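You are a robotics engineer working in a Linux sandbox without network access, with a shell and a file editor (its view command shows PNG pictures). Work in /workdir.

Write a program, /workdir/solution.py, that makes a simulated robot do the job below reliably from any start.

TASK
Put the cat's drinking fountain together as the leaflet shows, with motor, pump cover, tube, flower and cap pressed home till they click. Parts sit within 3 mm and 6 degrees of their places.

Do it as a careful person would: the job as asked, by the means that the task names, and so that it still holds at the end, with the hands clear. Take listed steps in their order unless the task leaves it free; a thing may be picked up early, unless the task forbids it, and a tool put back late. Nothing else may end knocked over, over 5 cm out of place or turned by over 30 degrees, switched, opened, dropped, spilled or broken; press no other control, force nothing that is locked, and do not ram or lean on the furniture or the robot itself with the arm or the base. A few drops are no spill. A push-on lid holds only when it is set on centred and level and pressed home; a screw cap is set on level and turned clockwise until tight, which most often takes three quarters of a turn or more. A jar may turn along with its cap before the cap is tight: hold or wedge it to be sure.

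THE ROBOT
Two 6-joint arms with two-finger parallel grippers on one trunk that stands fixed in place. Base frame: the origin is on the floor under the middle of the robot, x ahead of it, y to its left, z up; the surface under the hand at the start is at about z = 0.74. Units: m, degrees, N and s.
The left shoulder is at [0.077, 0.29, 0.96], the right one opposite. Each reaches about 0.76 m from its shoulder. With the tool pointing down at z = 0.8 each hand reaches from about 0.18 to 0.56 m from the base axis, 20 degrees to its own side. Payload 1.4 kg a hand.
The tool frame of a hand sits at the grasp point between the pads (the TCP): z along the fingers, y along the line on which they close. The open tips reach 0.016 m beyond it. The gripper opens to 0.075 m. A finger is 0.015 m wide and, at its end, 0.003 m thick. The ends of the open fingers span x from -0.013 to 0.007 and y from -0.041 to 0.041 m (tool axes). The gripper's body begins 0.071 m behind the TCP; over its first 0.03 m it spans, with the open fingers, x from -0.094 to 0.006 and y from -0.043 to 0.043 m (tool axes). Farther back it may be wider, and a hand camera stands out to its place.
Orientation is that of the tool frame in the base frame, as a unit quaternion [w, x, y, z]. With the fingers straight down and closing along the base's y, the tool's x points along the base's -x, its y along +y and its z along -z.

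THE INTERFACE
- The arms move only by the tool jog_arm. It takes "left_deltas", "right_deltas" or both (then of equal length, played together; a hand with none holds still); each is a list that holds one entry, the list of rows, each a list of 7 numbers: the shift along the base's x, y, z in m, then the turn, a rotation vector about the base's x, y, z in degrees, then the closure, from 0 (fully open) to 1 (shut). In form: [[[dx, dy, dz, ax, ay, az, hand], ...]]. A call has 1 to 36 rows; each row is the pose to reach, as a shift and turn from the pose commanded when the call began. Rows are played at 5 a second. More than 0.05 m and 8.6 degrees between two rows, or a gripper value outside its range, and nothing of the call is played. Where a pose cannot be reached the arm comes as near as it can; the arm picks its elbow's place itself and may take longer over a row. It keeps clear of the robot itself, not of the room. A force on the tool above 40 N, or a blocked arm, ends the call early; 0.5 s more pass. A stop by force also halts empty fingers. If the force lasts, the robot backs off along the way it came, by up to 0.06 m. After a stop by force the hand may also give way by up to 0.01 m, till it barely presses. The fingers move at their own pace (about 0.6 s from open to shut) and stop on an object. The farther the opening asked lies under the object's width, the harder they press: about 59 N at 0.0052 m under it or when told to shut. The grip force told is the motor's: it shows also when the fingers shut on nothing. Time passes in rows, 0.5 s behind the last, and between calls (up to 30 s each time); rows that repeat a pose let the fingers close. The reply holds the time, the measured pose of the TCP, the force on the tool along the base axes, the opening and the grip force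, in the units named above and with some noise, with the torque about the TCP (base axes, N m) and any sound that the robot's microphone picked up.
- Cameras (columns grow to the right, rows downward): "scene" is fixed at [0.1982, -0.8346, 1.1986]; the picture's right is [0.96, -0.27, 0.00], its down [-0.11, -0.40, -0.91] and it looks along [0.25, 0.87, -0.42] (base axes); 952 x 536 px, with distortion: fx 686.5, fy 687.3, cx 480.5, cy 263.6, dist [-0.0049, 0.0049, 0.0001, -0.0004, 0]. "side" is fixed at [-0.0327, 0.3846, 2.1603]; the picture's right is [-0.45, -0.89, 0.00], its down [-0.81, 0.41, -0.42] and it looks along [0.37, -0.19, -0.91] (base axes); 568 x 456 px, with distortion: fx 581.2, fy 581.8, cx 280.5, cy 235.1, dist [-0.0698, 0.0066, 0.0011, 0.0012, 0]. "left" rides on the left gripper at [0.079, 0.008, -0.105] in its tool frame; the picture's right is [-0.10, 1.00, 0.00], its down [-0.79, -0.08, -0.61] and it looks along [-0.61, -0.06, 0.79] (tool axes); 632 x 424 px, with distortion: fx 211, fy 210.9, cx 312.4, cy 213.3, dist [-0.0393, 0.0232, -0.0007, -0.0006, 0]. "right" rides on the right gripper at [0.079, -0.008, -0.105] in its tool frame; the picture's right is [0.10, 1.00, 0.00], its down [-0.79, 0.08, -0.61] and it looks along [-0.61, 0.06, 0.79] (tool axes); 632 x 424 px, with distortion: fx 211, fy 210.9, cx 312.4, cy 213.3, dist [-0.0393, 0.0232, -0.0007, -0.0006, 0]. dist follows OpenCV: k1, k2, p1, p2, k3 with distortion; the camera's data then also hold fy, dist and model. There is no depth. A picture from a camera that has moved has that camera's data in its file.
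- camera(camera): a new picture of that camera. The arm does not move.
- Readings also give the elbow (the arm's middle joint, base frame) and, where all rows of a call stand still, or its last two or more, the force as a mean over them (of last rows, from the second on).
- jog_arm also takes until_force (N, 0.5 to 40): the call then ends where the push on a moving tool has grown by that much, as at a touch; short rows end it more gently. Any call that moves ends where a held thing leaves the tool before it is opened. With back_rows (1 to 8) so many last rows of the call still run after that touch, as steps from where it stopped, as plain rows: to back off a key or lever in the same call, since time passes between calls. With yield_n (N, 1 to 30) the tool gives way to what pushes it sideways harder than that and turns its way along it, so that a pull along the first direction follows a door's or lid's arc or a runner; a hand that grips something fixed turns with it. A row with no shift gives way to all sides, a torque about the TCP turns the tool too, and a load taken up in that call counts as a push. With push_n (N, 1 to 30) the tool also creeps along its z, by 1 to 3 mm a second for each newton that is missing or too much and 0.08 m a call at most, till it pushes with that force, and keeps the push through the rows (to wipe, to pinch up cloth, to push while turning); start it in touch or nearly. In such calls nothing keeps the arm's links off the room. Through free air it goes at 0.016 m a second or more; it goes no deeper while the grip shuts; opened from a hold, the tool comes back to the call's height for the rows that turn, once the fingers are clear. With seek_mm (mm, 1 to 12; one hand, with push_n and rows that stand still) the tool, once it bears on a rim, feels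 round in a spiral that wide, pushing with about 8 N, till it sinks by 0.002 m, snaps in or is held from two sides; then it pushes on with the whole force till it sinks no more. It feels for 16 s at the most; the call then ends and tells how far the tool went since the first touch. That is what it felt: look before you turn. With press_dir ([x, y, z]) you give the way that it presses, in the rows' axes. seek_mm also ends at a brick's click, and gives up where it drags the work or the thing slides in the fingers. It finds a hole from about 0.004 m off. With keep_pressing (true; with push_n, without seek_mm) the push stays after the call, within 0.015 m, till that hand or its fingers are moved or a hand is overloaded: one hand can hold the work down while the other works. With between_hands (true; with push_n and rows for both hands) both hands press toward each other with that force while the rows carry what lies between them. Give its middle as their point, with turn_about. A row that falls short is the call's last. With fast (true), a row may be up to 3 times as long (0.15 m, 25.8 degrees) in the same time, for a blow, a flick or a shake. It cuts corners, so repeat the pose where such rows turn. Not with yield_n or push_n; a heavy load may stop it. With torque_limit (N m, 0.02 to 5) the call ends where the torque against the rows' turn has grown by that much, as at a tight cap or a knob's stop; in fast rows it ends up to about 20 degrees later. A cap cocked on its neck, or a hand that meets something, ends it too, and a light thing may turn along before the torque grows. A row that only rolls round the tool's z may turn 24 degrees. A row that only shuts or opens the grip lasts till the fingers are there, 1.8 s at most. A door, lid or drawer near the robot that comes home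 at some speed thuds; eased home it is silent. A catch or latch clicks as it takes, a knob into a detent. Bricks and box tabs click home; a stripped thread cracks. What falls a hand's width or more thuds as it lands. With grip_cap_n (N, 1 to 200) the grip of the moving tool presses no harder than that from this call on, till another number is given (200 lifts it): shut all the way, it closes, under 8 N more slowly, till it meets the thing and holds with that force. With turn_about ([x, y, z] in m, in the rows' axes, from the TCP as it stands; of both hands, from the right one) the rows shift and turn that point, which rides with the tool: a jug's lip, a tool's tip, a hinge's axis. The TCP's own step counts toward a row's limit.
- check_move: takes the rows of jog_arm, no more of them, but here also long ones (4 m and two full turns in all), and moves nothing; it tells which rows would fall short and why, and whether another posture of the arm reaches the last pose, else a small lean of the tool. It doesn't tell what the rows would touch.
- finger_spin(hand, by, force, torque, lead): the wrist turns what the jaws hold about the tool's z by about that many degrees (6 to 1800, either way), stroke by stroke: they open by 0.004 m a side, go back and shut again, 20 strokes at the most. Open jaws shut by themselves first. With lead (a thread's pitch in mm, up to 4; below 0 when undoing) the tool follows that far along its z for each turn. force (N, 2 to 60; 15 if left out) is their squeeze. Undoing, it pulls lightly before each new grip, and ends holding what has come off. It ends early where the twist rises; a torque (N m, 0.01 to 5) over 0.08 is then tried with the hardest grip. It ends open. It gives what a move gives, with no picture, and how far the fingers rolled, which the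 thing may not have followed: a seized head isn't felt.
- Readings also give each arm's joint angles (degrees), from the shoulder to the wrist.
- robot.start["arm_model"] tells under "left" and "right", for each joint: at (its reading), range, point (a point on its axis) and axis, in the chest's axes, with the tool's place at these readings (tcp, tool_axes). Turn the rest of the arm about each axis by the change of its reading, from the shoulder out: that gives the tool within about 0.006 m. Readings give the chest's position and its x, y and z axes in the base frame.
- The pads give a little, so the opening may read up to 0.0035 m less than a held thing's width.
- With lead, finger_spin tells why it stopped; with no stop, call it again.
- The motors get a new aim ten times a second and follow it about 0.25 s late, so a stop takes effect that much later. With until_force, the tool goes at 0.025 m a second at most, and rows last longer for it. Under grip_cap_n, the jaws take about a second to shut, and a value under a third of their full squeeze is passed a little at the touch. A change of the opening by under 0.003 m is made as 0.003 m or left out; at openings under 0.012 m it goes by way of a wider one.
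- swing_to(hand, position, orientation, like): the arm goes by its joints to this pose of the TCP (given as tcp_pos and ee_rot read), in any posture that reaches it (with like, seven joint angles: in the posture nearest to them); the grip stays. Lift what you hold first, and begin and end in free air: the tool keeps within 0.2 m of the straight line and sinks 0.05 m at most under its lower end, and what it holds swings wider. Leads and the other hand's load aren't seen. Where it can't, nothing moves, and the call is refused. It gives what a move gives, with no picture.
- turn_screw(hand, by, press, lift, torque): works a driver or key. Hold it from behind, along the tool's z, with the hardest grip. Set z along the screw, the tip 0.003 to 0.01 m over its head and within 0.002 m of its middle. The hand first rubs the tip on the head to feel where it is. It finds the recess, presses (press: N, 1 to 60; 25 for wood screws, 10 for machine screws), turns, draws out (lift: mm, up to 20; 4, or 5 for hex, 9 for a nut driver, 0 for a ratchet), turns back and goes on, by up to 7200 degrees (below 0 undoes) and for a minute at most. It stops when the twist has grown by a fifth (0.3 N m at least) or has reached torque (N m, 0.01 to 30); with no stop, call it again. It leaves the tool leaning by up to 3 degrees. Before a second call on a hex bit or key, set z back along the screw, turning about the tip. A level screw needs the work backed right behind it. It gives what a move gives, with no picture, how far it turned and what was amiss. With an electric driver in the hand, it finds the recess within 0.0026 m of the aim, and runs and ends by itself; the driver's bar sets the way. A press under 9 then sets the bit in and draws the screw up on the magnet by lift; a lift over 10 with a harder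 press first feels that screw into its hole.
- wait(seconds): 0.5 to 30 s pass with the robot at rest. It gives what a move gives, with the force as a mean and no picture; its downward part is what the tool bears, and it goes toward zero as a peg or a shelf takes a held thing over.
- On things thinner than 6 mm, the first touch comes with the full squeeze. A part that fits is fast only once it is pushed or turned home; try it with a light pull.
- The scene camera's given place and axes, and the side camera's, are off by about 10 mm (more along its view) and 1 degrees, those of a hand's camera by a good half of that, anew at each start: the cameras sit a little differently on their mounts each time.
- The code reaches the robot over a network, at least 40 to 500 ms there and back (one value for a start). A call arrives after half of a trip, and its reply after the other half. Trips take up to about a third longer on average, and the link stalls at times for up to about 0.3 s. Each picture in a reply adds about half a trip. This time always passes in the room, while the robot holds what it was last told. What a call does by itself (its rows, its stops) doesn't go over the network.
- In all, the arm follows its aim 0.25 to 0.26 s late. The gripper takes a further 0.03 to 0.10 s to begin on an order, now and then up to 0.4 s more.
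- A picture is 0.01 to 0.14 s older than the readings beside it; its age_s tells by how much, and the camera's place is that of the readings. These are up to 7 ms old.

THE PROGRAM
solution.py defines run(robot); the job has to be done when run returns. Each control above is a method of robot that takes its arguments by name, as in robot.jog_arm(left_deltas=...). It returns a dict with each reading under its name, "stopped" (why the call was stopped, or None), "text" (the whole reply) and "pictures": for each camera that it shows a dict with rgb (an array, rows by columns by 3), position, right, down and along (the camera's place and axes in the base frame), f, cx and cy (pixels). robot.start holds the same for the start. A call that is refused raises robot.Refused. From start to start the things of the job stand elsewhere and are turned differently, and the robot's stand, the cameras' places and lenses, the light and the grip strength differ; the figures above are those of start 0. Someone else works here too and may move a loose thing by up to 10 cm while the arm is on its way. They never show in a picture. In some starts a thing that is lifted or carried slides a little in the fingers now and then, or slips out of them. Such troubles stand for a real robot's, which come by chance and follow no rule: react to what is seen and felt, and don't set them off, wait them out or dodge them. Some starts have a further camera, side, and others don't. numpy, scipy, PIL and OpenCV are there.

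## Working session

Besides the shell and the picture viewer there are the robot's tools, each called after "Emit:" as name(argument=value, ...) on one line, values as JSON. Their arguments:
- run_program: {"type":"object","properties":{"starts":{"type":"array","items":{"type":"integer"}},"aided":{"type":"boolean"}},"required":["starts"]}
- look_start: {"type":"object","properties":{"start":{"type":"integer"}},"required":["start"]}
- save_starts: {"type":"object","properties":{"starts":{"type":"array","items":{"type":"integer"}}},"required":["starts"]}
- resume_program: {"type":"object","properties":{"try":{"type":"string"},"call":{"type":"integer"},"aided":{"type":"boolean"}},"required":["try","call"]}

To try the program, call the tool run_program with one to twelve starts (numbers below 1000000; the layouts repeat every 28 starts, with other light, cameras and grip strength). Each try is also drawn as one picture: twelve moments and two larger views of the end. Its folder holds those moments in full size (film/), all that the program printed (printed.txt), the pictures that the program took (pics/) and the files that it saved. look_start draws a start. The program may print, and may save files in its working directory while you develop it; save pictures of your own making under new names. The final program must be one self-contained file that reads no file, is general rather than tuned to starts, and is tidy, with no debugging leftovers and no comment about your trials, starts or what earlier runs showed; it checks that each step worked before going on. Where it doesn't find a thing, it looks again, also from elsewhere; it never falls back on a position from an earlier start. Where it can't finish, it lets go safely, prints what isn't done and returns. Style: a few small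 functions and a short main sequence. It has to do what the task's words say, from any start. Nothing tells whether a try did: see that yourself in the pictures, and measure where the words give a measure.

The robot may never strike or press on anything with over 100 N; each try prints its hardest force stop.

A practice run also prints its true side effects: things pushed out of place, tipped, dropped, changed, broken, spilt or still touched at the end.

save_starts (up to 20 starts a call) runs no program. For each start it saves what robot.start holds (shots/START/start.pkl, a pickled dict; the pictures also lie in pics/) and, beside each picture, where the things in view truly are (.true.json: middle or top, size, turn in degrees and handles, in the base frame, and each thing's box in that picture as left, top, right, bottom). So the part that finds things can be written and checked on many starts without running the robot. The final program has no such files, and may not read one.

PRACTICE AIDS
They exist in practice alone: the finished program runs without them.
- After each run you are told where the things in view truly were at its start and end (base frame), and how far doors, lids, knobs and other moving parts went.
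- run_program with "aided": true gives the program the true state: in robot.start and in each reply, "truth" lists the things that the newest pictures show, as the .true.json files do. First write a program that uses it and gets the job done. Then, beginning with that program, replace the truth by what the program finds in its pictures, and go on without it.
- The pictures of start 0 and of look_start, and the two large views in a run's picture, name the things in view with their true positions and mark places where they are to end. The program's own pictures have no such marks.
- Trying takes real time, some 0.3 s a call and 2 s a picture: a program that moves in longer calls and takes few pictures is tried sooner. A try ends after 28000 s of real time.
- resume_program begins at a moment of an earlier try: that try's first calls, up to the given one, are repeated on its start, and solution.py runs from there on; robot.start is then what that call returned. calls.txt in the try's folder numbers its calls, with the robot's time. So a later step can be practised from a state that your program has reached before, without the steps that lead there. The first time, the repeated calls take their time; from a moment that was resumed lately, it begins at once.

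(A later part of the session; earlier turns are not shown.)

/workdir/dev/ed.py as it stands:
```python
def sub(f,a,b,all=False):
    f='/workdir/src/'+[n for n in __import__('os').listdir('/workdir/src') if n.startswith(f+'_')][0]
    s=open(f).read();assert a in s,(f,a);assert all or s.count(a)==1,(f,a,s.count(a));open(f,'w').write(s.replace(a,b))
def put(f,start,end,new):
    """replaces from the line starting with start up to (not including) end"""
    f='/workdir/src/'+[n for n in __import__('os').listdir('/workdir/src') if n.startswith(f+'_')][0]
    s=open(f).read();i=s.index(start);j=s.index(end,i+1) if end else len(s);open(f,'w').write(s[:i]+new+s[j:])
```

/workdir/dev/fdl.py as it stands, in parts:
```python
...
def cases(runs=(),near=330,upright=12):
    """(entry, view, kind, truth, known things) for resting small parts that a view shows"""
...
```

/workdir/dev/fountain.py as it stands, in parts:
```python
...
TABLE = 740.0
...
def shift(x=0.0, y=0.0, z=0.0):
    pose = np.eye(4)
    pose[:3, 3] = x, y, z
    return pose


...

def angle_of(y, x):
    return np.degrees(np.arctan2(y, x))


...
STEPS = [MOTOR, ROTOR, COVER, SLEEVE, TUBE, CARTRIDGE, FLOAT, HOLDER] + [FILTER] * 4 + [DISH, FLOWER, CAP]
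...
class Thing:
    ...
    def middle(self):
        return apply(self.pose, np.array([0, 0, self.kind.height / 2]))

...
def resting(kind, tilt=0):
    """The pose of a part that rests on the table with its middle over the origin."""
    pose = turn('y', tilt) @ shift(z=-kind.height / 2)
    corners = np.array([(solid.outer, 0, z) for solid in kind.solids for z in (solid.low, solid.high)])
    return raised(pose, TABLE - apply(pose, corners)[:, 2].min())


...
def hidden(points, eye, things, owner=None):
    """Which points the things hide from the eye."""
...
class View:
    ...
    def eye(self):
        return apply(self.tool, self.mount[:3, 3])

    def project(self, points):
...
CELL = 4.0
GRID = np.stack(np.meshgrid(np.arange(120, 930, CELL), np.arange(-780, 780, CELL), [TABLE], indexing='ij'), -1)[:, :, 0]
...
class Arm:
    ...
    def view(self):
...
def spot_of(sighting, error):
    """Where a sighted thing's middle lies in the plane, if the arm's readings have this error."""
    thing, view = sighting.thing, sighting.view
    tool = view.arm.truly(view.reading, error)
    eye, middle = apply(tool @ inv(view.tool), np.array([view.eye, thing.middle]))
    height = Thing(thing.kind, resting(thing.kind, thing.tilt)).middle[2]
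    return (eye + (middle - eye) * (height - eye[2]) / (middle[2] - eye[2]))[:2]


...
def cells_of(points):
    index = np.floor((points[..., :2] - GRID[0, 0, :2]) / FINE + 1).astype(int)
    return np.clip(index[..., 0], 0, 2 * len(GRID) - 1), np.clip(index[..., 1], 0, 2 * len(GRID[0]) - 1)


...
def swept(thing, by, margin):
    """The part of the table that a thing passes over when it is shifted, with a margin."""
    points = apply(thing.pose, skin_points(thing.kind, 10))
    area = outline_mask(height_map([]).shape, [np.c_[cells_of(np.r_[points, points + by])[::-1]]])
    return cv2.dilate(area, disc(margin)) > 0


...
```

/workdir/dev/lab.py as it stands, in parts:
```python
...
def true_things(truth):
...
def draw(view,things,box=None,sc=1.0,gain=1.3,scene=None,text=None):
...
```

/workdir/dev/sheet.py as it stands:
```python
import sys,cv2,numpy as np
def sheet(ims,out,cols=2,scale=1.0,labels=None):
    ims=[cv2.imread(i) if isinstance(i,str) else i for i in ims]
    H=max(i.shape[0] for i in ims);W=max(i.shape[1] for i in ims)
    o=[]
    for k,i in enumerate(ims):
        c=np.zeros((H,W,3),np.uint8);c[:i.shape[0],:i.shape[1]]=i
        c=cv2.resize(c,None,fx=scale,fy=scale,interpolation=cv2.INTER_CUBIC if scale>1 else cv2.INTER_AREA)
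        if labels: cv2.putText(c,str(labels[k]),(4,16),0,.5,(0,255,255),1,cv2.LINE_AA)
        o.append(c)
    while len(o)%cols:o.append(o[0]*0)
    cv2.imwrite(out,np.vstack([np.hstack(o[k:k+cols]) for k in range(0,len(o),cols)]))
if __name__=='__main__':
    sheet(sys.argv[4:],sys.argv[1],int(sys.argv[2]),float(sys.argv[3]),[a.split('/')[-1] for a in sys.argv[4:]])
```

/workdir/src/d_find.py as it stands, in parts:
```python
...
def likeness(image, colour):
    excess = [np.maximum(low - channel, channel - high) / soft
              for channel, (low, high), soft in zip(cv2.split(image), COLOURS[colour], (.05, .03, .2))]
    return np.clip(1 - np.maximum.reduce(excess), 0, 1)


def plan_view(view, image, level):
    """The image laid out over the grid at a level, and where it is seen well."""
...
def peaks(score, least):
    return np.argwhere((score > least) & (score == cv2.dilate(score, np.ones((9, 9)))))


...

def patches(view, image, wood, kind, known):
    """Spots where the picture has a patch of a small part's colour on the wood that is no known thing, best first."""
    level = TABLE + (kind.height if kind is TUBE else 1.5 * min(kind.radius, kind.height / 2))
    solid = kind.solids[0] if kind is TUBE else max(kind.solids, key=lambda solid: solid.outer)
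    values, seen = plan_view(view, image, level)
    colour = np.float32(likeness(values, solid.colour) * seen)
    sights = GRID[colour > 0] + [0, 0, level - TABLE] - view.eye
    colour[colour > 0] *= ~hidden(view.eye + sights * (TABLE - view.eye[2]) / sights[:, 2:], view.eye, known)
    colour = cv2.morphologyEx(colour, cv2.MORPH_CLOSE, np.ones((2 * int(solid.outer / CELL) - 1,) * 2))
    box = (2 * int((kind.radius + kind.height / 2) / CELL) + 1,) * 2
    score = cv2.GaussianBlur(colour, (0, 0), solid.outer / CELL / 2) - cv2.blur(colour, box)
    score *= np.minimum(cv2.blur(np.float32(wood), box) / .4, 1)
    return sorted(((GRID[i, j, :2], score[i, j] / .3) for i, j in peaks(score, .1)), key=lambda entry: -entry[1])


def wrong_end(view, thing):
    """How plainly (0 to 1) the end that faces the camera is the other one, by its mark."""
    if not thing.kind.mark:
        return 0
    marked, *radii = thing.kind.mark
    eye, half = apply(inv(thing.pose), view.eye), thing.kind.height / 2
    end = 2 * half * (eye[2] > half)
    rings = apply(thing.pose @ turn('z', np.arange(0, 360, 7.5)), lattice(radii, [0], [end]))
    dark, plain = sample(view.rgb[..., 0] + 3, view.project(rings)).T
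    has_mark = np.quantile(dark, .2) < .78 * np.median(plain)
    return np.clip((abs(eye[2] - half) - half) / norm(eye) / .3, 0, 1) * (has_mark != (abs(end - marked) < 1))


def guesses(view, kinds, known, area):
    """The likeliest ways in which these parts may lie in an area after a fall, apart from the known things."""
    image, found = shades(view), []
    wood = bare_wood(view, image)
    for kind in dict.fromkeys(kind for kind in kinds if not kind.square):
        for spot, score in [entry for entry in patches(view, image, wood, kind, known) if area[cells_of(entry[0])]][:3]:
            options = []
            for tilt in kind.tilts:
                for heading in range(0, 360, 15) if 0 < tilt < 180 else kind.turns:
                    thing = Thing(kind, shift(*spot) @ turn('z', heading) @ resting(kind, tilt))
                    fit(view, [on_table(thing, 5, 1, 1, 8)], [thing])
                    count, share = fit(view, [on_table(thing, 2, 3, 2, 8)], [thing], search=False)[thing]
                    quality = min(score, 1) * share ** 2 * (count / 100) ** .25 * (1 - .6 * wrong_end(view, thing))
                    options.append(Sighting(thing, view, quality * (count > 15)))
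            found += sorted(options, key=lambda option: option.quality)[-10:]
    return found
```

```bash
cd /workdir/dev; cat > g9.py <<'E'
# pictures of misjudged cartridges
from fdl import *
from multiprocessing import Pool
def job(run):
  out=[]
  for e,v,k,t,c,d in cases([run],330,2):
    if k is not CARTRIDGE or t==90:continue
    known=true_things([u for u in e['truth'] if norm(1000*np.array(u['centre'])-c)>1])
    S=guesses(v,[k],known,swept(Thing(k,shift(*c)),0,70))
    good=max([s for s in S if norm((s.thing.middle-c)[:2])<18],key=lambda s:s.quality,default=None)
    def crop(p,things,text):
        u=v.project(p[None])[0];return draw(v,things,(u[0]-40,u[1]-40,u[0]+40,u[1]+40),2,text=text)[:160,:160]
    pad=lambda im:cv2.copyMakeBorder(im,0,160-im.shape[0],0,160-im.shape[1],0)
    bad=good is None or good.quality<.3 or good.thing.tilt!=t
    out.append((t,d,bad,pad(crop(c,[good.thing] if good else [],'%d>%s %.2f d%d'%(t,good and good.thing.tilt,good.quality if good else 0,d))) if bad else None))
  return out
if __name__=='__main__':
    R=sum(Pool(2).map(job,[f[3:-4] for f in sorted(glob.glob('fd/*.pkl'))],1),[]);print([(t,n,sum(r[0]==t and (r[1]<230)==n for r in R),sum(r[0]==t and (r[1]<230)==n and r[2] for r in R)) for t in (0,180) for n in(True,False)])
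    ims=[r[3] for r in R if r[2]][:24];ims+=[ims[0]*0]*(-len(ims)%8)
    cv2.imwrite('/workdir/v/a.png',np.vstack([np.hstack(ims[i:i+8]) for i in range(0,len(ims),8)]))
E
timeout 500 python g9.py
```

```text
[(0, True, np.int64(18), np.int64(5)), (0, False, np.int64(16), np.int64(5)), (180, True, np.int64(22), np.int64(2)), (180, False, np.int64(8), np.int64(0))]
```

View /workdir/v/a.png

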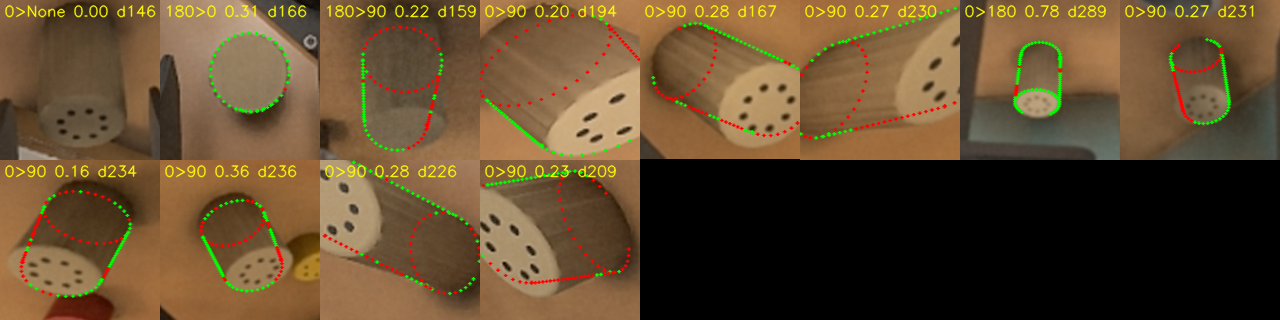

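```bash
cd /workdir/dev; cat > /tmp/e10.py <<'E'
from ed import *
sub('a','''def angle_of(y, x):''','''def at_level(eye, points, level):
    """Where the lines of sight from an eye through the points meet a level."""
    return eye + (points - eye) * (level - eye[2]) / (points[..., 2:] - eye[2])


def angle_of(y, x):''')
put('d','def patches(','def wrong_end(','''def patch_level(kind, tilt):
    """The level at which a resting part shows most of its colour."""
    return TABLE + 1.6 * (Thing(kind, resting(kind, tilt)).middle[2] - TABLE)


def patches(view, image, wood, kind, known):
    """Points where the picture has a patch of a small part's colour on the wood that is no known thing, best first."""
    level, solid = patch_level(kind, 0), max(kind.solids, key=lambda solid: solid.outer * (solid.high - solid.low))
    points, (values, seen) = GRID + [0, 0, level - TABLE], plan_view(view, image, level)
    colour = np.float32(likeness(values, solid.colour) * seen)
    colour[colour > 0] *= ~hidden(at_level(view.eye, points[colour > 0], TABLE), view.eye, known)
    colour = cv2.morphologyEx(colour, cv2.MORPH_CLOSE, np.ones((2 * int(solid.outer / CELL) - 1,) * 2))
    box = (2 * int((kind.radius + kind.height / 2) / CELL) + 1,) * 2
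    score = cv2.GaussianBlur(colour, (0, 0), solid.outer / CELL / 2) - cv2.blur(colour, box)
    score *= np.minimum(cv2.blur(np.float32(wood), box) / .4, 1)
    return sorted(((points[i, j], score[i, j] / .3) for i, j in peaks(score, .1)), key=lambda entry: -entry[1])


''')
sub('d','''        for spot, score in [entry for entry in patches(view, image, wood, kind, known) if area[cells_of(entry[0])]][:3]:
            options = []
            for tilt in kind.tilts:
''','''        in_area = [entry for entry in patches(view, image, wood, kind, known) if area[cells_of(entry[0])]]
        for point, score in in_area[:3]:
            options = []
            for tilt in kind.tilts:
                spot = at_level(view.eye, point, patch_level(kind, tilt))[:2]
''')
sub('f','''    height = Thing(thing.kind, resting(thing.kind, thing.tilt)).middle[2]
    return (eye + (middle - eye) * (height - eye[2]) / (middle[2] - eye[2]))[:2]''','''    return at_level(eye, middle, Thing(thing.kind, resting(thing.kind, thing.tilt)).middle[2])[:2]''')
E
PYTHONPATH=.:$PYTHONPATH python /tmp/e10.py; python - <<'E'
from lab import *
for k in set(STEPS):
    s=max(k.solids, key=lambda solid: solid.outer * (solid.high - solid.low));print(k.name,s.colour,s.outer,end='; ')
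E
timeout 570 python g8.py 120 400 | cut -c1-150
```

```text
sleeve blue 27.92; rotor pale 11.34; filter holder pale 75.4; tube pale 9.01; filter green 20.6; dish grey 80; motor black 19.78; pump cover grey 19.87; flower white 13.24; cap yellow 10.75; cartridge beige 13.95; float red 12.77; (' cover', 0) 16 q [0.69, 0.81, 0.85, 0.89] tilt ok 16 false [(0.38, '81', 91), (0.44, '45', 5), (0.47, '47', 5), (0.44, '45', 5)] 1.3s
(' cover', 90) 7 q [0.66, 0.68, 0.73, 0.94] tilt ok 7 false [(0.45, '47', 225), (0.35, '47', 227)] 1.5s
(' cover', 141) 14 q [0.64, 0.68, 0.75, 0.83] tilt ok 14 false [] 1.0s
('cap', 0) 17 q [0.55, 0.63, 0.76, 0.79] tilt ok 17 false [(0.29, '55', 640)] 0.4s
('cap', 90) 42 q [0.42, 0.53, 0.63, 0.76] tilt ok 42 false [] 0.4s
('cap', 180) 20 q [0.59, 0.74, 0.78, 0.82] tilt ok 20 false [] 0.4s
('filter', 0) 52 q [0.38, 0.59, 0.81, 0.96] tilt ok 52 false [(0.26, '58', 566)] 0.6s
('filter', 90) 38 q [0.09, 0.6, 0.7, 0.83] tilt ok 37 false [(0.3, '45', 285)] 0.5s
('filter', 180) 9 q [0.77, 0.83, 0.86, 0.93] tilt ok 9 false [] 0.5s
('float', 0) 23 q [0.79, 0.84, 0.88, 0.9] tilt ok 23 false [(0.32, '74', 307)] 0.4s
('float', 90) 4 q [0.52, 0.64, 0.74, 0.81] tilt ok 4 false [] 0.4s
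('flower', 0) 21 q [0.67, 0.7, 0.74, 0.78] tilt ok 21 false [] 0.7s
('flower', 47) 11 q [0.44, 0.48, 0.59, 0.64] tilt ok 11 false [] 0.9s
('flower', 180) 7 q [0.25, 0.54, 0.61, 0.71] tilt ok 6 false [] 0.9s
('motor', 0) 12 q [0.0, 0.79, 0.88, 0.92] tilt ok 11 false [] 0.5s
('motor', 90) 45 q [0.43, 0.53, 0.75, 0.84] tilt ok 44 false [] 0.6s
('motor', 180) 26 q [0.33, 0.54, 0.63, 0.73] tilt ok 26 false [(0.3, '46', 308), (0.3, '46', 320)] 0.7s
('rotor', 0) 18 q [0.58, 0.77, 0.85, 0.97] tilt ok 18 false [(0.29, '46', 22), (0.35, '46', 189), (0.25, '46', 22)] 0.6s
('rotor', 74) 59 q [0.38, 0.62, 0.7, 0.75] tilt ok 59 false [(0.49, '47', 360), (0.37, '47', 363), (0.4, '47', 366), (0.42, '58', 137)] 0.6s
('rotor', 180) 5 q [0.81, 0.83, 0.87, 0.89] tilt ok 5 false [] 0.5s
('sleeve', 0) 15 q [0.87, 1.03, 1.1, 1.12] tilt ok 15 false [(0.25, '63', 171), (0.38, '75', 106), (0.27, '75', 252), (0.39, '46', 7)] 0.5s
('sleeve', 90) 4 q [0.54, 0.71, 0.87, 0.94] tilt ok 4 false [] 0.4s
('tridge', 0) 13 q [0.0, 0.54, 0.71, 0.76] tilt ok 11 false [] 0.5s
('tridge', 90) 30 q [0.46, 0.58, 0.69, 0.81] tilt ok 30 false [] 0.6s
('tridge', 180) 32 q [0.31, 0.59, 0.71, 0.77] tilt ok 31 false [] 0.7s
('tube', 0) 37 q [0.0, 0.82, 0.9, 1.03] tilt ok 33 false [(0.42, '58', 318), (0.28, '58', 322), (0.29, '45', 283), (0.41, '45', 308)] 0.9s
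('tube', 94) 8 q [0.0, 0.07, 0.26, 0.8] tilt ok 6 false [(0.26, '74', 221), (0.34, '75', 282), (0.3, '81', 186), (0.36, '45', 128)] 1.1s
```

```bash
cd /workdir/dev; timeout 200 env PYTHONPATH=.:$PYTHONPATH python -c "import lab"; timeout 200 env PYTHONPATH=.:$PYTHONPATH python lint.py | tail -30; wc -l fountain.py; ls /workdir; ls /workdir/runs | tail -12
```

```text
unused ['_', '__init__', 'run']
undefined []
long function rim_points 30
long function fit 46
long function next_move 33
long function enter 33
local edges {'eye'}
long function match 29
2023 lines; [0, 0, 0, 0]
2022 fountain.py
dev
layouts.pkl
ov.py
ov2.py
pics
runs
shots
solution.py
src
src_bak1
src_bak2
src_bak3
src_bak4
src_bak5
src_bak6
start0
v
033_start45
033_start46
033_start47
033_start58
034_start55
034_start58
034_start62
034_start79
035_start45
035_start46
035_start47
035_start58
```

```bash
cd /workdir; cat solution.py; echo -----; cat dev/stub.py; echo -----; cat dev/wrap.py; echo ----; cat dev/mock.py | head -80
```

```text
import sys
sys.path.insert(0,'/workdir/dev')
import wrap,exp
def run(robot): wrap.main(robot,job=exp.righting)
-----
import sys
sys.path.insert(0,'/workdir/dev')
import wrap
def run(robot): wrap.main(robot)
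-----
# development wrapper: logs every call for offline replay, and prints errors against the truth
import os,sys,pickle,time,zlib,traceback,functools
os.environ.setdefault('OMP_NUM_THREADS','1');os.environ.setdefault('OPENBLAS_NUM_THREADS','1')
import numpy as np,cv2
cv2.setNumThreads(1)
np.set_printoptions(precision=1,suppress=True,linewidth=200)
NAMES={'fountain basin':'basin','pump motor':'motor','pump rotor':'rotor','pump cover':'pump cover','pump sleeve':'sleeve','riser tube':'tube','mineral cartridge':'cartridge','level float':'float','filter holder':'filter holder','carbon filter':'filter','drinking dish':'dish','flower spout':'flower','bubbler cap':'cap'}
class End(BaseException): pass
def read(path):
    with open(path,'rb') as f:
        while True:
            try: yield pickle.load(f)
            except EOFError: return
class Proxy:
    def __init__(s,robot,replay=None,upto=None,out='log.pkl'):
        s.r=robot;s.n=0;s.upto=upto;s.old=read(replay) if replay else None
        s.f=open(out,'wb') if out else None;s.truth=[];s.Refused=robot.Refused if robot else RuntimeError
        s.start=next(s.old)[2] if replay else robot.start;s.rec('start',{},s.start)
    def rec(s,name,kw,o):
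        if s.f: pickle.dump((name,kw,o),s.f);s.f.flush()
        s.o=o
        if o.get('truth'): s.truth=o['truth']
    def __getattr__(s,name):
        def call(**kw):
            s.n+=1
            if s.old and (s.upto is None or s.n<=s.upto):
                e=next(s.old,None)
                if e is None or e[0]!=name: raise End('replay ends at %d: %s'%(s.n,e and e[0]))
                o=e[2]
            elif s.r is None: raise End('upto')
            else: o=getattr(s.r,name)(**kw)
            s.rec(name,kw,o);return o
        return call
def instrument(F,P,out):
    def say(*a): print('#%d'%P.n,*a,file=out,flush=True)
    def true(t):
        c=[u for u in P.truth if NAMES.get(u['name'])==t.kind.name]
        return min(c,key=lambda u:np.linalg.norm(1000*np.array(u['centre'])-t.middle)) if c else None
    def terr(t):
        u=true(t);return 1000*np.array(u['centre'])-t.middle if u else np.full(3,np.nan)
    S={}
    def heldinfo(arm):
        w=S.get('w');t=arm.held
        if not(t and w and w.fountain):return ''
        u,b=true(t),true(w.basin)
        if not(u and b):return ''
        est=F.Thing(t.kind,arm.tool@arm.grip)
        d=(1000*(np.array(u['centre'])-b['centre'])-(est.middle-w.basin.middle))
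        return 'relerr %s foot %.1f/%.0f tilt %.1f/%d'%(d,est.pose[2,3]-740,1000*u['foot_top_z'][0]-740,np.degrees(np.arccos(min(1,est.pose[2,2]))),u['tilt'])
    mv=F.Arm.move
    def move(arm,*a,**k):
        try: return mv(arm,*a,**k)
        finally:
            ex=[l[:150] for l in arm.reply['text'].split('\n') if not l.startswith(('left_','right_','chest','time_s','stops so','left joints','right joints'))]
            say('   jog',arm.hand[0],sys._getframe(2 if sys._getframe(1).f_code.co_name in('nudge','rise','bear') else 1).f_code.co_name,arm.tool[:3,3],'lag',arm.lag,'F %.1f w %.1f'%(arm.push,arm.width),heldinfo(arm),*ex)
    F.Arm.move=move
    ft=F.fit;fits=[]
    def fit(view,bodies,*a,**k):
        before=[b.things[0].pose for b in bodies];r=ft(view,bodies,*a,**k)
        who=sys._getframe(1).f_code.co_name
        if who=='match':S['shares']={b.things[0]:F.overall({t:r[t] for t in b.things}) for b in bodies}
        if who=='fitted' and sys._getframe(1).f_locals['swivel']==0 and sys._getframe(1).f_locals['doubt'][1]<2:view.arm.held_share=r[bodies[0].things[0]].share
        if who=='check_seat':
            t=bodies[0].things[0];S['check']=(t,r[t],F.norm(np.cross(t.middle-F.Thing(t.kind,before[0]).middle,F.unit(t.middle-view.eye))),F.step_between(before[0],t.pose))
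        return r
    F.fit=fit
    mt=F.Workplace.match
    def match(w,view):
        S['w']=w;S['view']=view;t0=view.tool;mt(w,view);a=view.arm
        say('  look',a.hand[0],'corr',F.step_between(t0,view.tool),'held %.2f'%getattr(a,'held_share',0) if a.held else '',heldinfo(a),' '.join('%s %d/%.0f'%(t.kind.name[-6:][:4],c,100*s) for t,(c,s) in S.get('shares',{}).items() if c>0 and (s<.7 or t.kind is F.BASIN)))
    F.Workplace.match=match
    wa=F.Workplace.watch
    def watch(w,arm,own):
        v=wa(w,arm,own);say('  watch',heldinfo(arm));return v
    F.Workplace.watch=watch
    lo=F.Workplace.lose
    def lose(w,t):
        say('LOSE',t.kind.name,t.middle,'true off',terr(t));lo(w,t)
    F.Workplace.lose=lose
    fo=F.Workplace.follow
    def follow(w,view,group,*a):
        p=group[0].middle;r=fo(w,view,group,*a);say('  follow',group[0].kind.name,p,'->',group[0].middle,r,'true off',terr(group[0]));return r
    F.Workplace.follow=follow
    def traced(name,after=None):
        fn=getattr(F,name,None)
        if fn is None:return
        def short(a):
            if isinstance(a,F.Thing):return '%s%s'%(a.kind.name,a.middle)
            if isinstance(a,F.Kind):return a.name
            if isinstance(a,F.Arm):return a.hand
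            if isinstance(a,np.ndarray):return str(a) if a.size<7 else str(a.reshape(-1,4,4)[0,:3,3]) if a.shape[-2:]==(4,4) else ''
            return '' if hasattr(a,'fountain') else str(a)[:60]
        def g(*a,**k):
            say(name.upper(),*map(short,a))
            try:r=fn(*a,**k)
            except F.Trouble as e:
                if not hasattr(e,'said'):e.said=1;say('TROUBLE',type(e).__name__,e)
                raise
            if after:after(r,*a)
            return r
        setattr(F,name,g)
    def aft_survey(r,w,*a):say(' map',len(w.things),[k.name for k in w.missing()],' '.join('%s%s'%(t.kind.name[-6:],terr(t)[:2].round()) for t in w.things),[a.error for a in w.arms])
    def aft_move(m,w,t,*a):
        if m:
            T=t.pose@m.grasp;say(' plan',m.arm.hand,'lean %.0f r %.0f'%(F.angle_of(-m.grasp[2,0],-m.grasp[2,2]),np.linalg.norm((T[:3,3]-m.arm.base)[:2])),'joints',m.arm.joints_for(T).round(),'to',m.place[:3,3],m.is_seat)
        else: say(' no plan')
    def aft_insert(r,w,*a):
        t,*c=S['check'];u=true(t);say(' seated' if t in w.fountain else ' ASTRAY',t.kind.name,'off',terr(t)-terr(w.basin),u and (u['foot_top_z'],u['tilt'],u['yaw']),true(w.basin) and true(w.basin)['yaw'],'check %d/%.2f %.1f'%(*c[0],c[1]),c[2],'due',w.clicks_due)
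    traced('survey',aft_survey);traced('next_move',aft_move);traced('insert');traced('check_seat',aft_insert)
    traced('examine',lambda r,w,t:say(' examined',t.kind.name,t.tilt,'true',true(t) and true(t)['tilt'],terr(t)));traced('search')
    for n in('pick','put_down','slide_basin','enter','sink','press','come_to_watch','release','let_go','drag','press_on','rescue','check_seated','fetch','clear'):traced(n)
    return S
def main(robot,replay=None,upto=None,job=None):
    import fountain as F
    __import__('shutil').copy('/workdir/dev/fountain.py','used.txt');P=Proxy(robot,replay,upto);out=open('trace.txt','w');instrument(F,P,out);t=time.time()
    try: job(F,P) if job else F.run(P)
    except Exception: traceback.print_exc(file=out);print(traceback.format_exc().split('\n')[-2])
    out.flush();print('calls',P.n,'real %.0f cpu %.0f'%(time.time()-t,time.process_time()))
----
# logic-only dry run: ideal arm, no pictures
from t11 import *
import wrap,io,random
class R:
    Refused=RuntimeError
    def __init__(s,st):s.start=st;s.o={k:v for k,v in st.items() if k!='pictures'};s.o['text']='';s.w=None;s.depth=0
    def camera(s,camera):return dict(s.o,text='')
    def jog_arm(s,**kw):
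        h='left' if 'left_deltas' in kw else 'right';rows=np.array(kw[h+'_deltas'][0]);a=s.w.arms[h=='right'];assert len(rows)<=36
        d=np.diff(np.r_[np.zeros((1,7)),rows],axis=0);assert norm(d[:,:3],axis=1).max()<.05
        T=stepped(reading(s.o,h),rows[-1,:6]*[1000,1000,1000,1,1,1]);o=s.o=dict(s.o,text='',stopped=None)
        o[h+'_tcp_pos']=T[:3,3]/1000;o[h+'_ee_rot']=Rotation.from_matrix(T[:3,:3]).as_quat(scalar_first=True)
        tip=apply(T,np.array([0,0,PAD]));near=[t for t in s.w.things if norm(apply(t.pose,np.array([0,0,t.kind.grip+7]))-tip)<12]
        o[h+'_width']=max(75*(1-rows[-1,6]),a.held.kind.width-1.5 if a.held else near[0].kind.width-1.5 if near else 0)/1000
        st=__import__('inspect').stack(0)
        if any(f.function=='press' for f in st) and not any(f.function=='press_on' and f.frame.f_locals['thing'].kind is F.CARTRIDGE for f in st):o['text']='heard: snap'
        return o
def look(w,arm,pushed=False):
    w.seen=list(w.things);arm.held_share=1
    if arm.held:arm.held.pose=arm.tool@arm.grip
    return types.SimpleNamespace(eye=arm.tool[:3,3]+100)
for i in map(int,sys.argv[1:]):
    w=world(i);r=R(w.arms[0].robot.start);r.w=w;P=wrap.Proxy(r,out=None)
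    if i==int(sys.argv[1]):
        F.Workplace.look=look;F.fit=lambda v,b,*a,**k:{t:Match(50,1) for x in b for t in x.things};F.survey=lambda w:None;F.search=lambda w:None;W=F.Workplace
        wrap.instrument(F,P,open('mock.txt','w'))
    for a in w.arms:a.robot=P
    F.Workplace=lambda robot:w
    for k in w.missing():w.loose.append(Thing(k,free_places(w,Thing(k,w.basin.pose),w.ground(),[0])[0]))
    t0=time.time();F.run(P);print(i,P.n,'calls %.0fs'%(time.time()-t0))
    F.Workplace=W
```

```bash
cd /workdir; cp -r src src_bak7; cd dev; timeout 500 env PYTHONPATH=.:$PYTHONPATH python mock.py 0 3 2>&1 | tail; cat lint.py | head -60; cat exp.py
```

```text
The fountain is put together.
0 430 calls 22s
The fountain is put together.
3 473 calls 34s
import ast,re,collections,builtins
src=open('/workdir/dev/fountain.py').read();tree=ast.parse(src)
loads=collections.Counter()
for n in ast.walk(tree):
    if isinstance(n,ast.Name) and isinstance(n.ctx,ast.Load):loads[n.id]+=1
    if isinstance(n,ast.Attribute) and isinstance(n.ctx,ast.Load):loads[n.attr]+=1
defs=set()
for n in ast.walk(tree):
    if isinstance(n,(ast.FunctionDef,ast.ClassDef)):defs.add(n.name)
    if isinstance(n,ast.Name) and isinstance(n.ctx,ast.Store):defs.add(n.id)
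    if isinstance(n,ast.Attribute) and isinstance(n.ctx,ast.Store):defs.add(n.attr)
    if isinstance(n,ast.alias):defs.add(n.asname or n.name)
    if isinstance(n,ast.arg):defs.add(n.arg)
    if isinstance(n,ast.ExceptHandler) and n.name:defs.add(n.name)
print('unused',sorted(d for d in defs if not loads[d]))
print('undefined',sorted({n.id for n in ast.walk(tree) if isinstance(n,ast.Name)}-defs-set(dir(builtins))))
for f in ast.walk(tree):
    if isinstance(f,ast.FunctionDef):
        used={n.id for n in ast.walk(f) if isinstance(n,ast.Name) and isinstance(n.ctx,ast.Load)}
        own={a.arg for a in f.args.args}|{n.id for n in ast.walk(f) if isinstance(n,ast.Name) and isinstance(n.ctx,ast.Store)}
        if own-used-{'_','self'}:print('local',f.name,own-used-{'_','self'})
        if f.end_lineno-f.lineno>28:print('long function',f.name,f.end_lineno-f.lineno)
L=src.split('\n');print(len(L),'lines;',[sum(len(l)>w for l in L) for w in(120,125,130,135)])
for i,l in enumerate(L):
    if len(l)>130:print(i+1,len(l),l.strip()[:60])
# practice only: turns parts over after the survey, to see and to try how the program rights them
import numpy as np,os
def tip(F,work,thing,tilts,final):
    gf=F.grasps_for
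    st,of=F.stations,F.opening_for;kind=thing.kind
    F.stations=lambda w,t,g,b:F.raised(F.free_places(w,t,g,tilts),8)
    try:
        for _ in range(3):
            m=F.next_move(work,thing,False)
            if m is None:raise F.Trouble('no way to tip')
            F.pick(work,m.arm,thing,m.grasp);last=abs(m.place[2,2]-thing.pose[2,2])>.3
            if last and kind in(F.FLOWER,F.COVER,F.ROTOR):F.opening_for=lambda *a:75
            F.put_down(work,m.arm,m.place[None])
            if last:return
    finally:F.stations,F.opening_for=st,of
def upset(F,work,kind,stages):
    thing=min((t for t in work.loose if t.kind is kind),key=lambda t:work.nearest(t.middle).distance(t.middle))
    try:
        for tilts in stages:tip(F,work,thing,tilts,tilts is stages[-1])
    except F.Trouble as e:
        print('upset',kind.name,e);F.free_hands(work)
    return thing
def photos(F,work,thing):
    arm=work.nearest(thing.middle);lean=np.clip((arm.distance(thing.middle)-400)/8,0,25)
    for roll,back,h in((-50,25,830),(50,25,830),(0,0,820),(0,30,940)):
        try:
            F.go(work,arm,F.shift(*thing.middle[:2],755)@F.pointing(arm.heading(thing.middle),lean)@F.turn('z',roll)@F.shift(back,0,755-h));arm.set_fingers(75)
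            work.match(arm.view())
        except F.Trouble as e:print('photo',e)
SIDE,OVER=(78,90),(160,180)
def gather(F,P):
    work=F.Workplace(P);F.survey(work);F.search(work)
    plan=[(F.CAP,[SIDE]),(F.CAP,[OVER]),(F.MOTOR,[SIDE]),(F.MOTOR,[OVER]),(F.COVER,[SIDE]),(F.COVER,[(130,145,170)]),(F.FILTER,[SIDE]),(F.FLOWER,[(50,70)]),(F.FLOWER,[(110,130)]),(F.ROTOR,[(60,74)]),(F.ROTOR,[(165,180)]),(F.CARTRIDGE,[SIDE]),(F.SLEEVE,[SIDE]),(F.FLOAT,[SIDE])]
    for kind,stages in plan:
        if kind in [t.kind for t in work.loose]:photos(F,work,upset(F,work,kind,stages))
    for v in F.tour(work,F.product(work.arms,F.SECOND_TOUR)):pass
def stock(F,work):
    F.free_hands(work);F.search(work)
    for t in [t for t in work.loose if t.doubtful]:F.examine(work,t)
def truth(F,P,kind):
    import wrap
    return [(u['tilt'],[round(1000*x) for x in u['centre']]) for u in P.truth if wrap.NAMES.get(u['name'])==kind.name and (u['tilt']>3 or kind is not F.FILTER)]
def righting(F,P):
    work=F.Workplace(P);F.survey(work);F.search(work);n=int(os.getcwd().split('start')[-1])
    A=[(F.CAP,[SIDE,OVER]),(F.MOTOR,[SIDE,OVER]),(F.COVER,[SIDE,(130,145,170)]),(F.FILTER,[SIDE,OVER]),(F.ROTOR,[(60,74)])]
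    B=[(F.CARTRIDGE,[SIDE,OVER]),(F.FLOWER,[(50,70)]),(F.SLEEVE,[SIDE]),(F.FLOAT,[SIDE]),(F.ROTOR,[(60,74),(165,180)]),(F.FLOWER,[(50,70),(110,130)])]
    A=[(F.FLOWER,[(84,92)]),(F.TUBE,[(0,)]),(F.ROTOR,[(74,),(150,165,180)]),(F.FLOWER,[(84,92),(130,150,170)])];B=A[::-1]
    for kind,stages in (A,B)[n%2]:
        try:
            for tilts in stages:
                stock(F,work)
                if kind not in [t.kind for t in work.loose]:break
                thing=min((t for t in work.loose if t.kind is kind),key=lambda t:work.nearest(t.middle).distance(t.middle)-1000*(t.tilt>0))
                try:tip(F,work,thing,tilts,0)
                except F.Trouble as e:print('upset',kind.name,e);F.free_hands(work)
                if thing in work.loose:work.lose(thing)
        except F.Trouble as e:print('prep',e)
        said=[];n0=P.n
        for k in range(12):
            try:
                stock(F,work)
                if not said:said.append('true %s'%truth(F,P,kind))
                bad=[t for t in work.loose if t.kind.tumbles and t.tilt]
                said.append('%s'%[t.tilt for t in bad])
                if not bad:break
                F.carry(work,bad[0])
            except F.Trouble as e:said.append(str(e))
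        print(kind.name,'#%d-%d'%(n0,P.n),*said,'=>',truth(F,P,kind),[k.name for k in work.missing()])
        if work.missing():break
```

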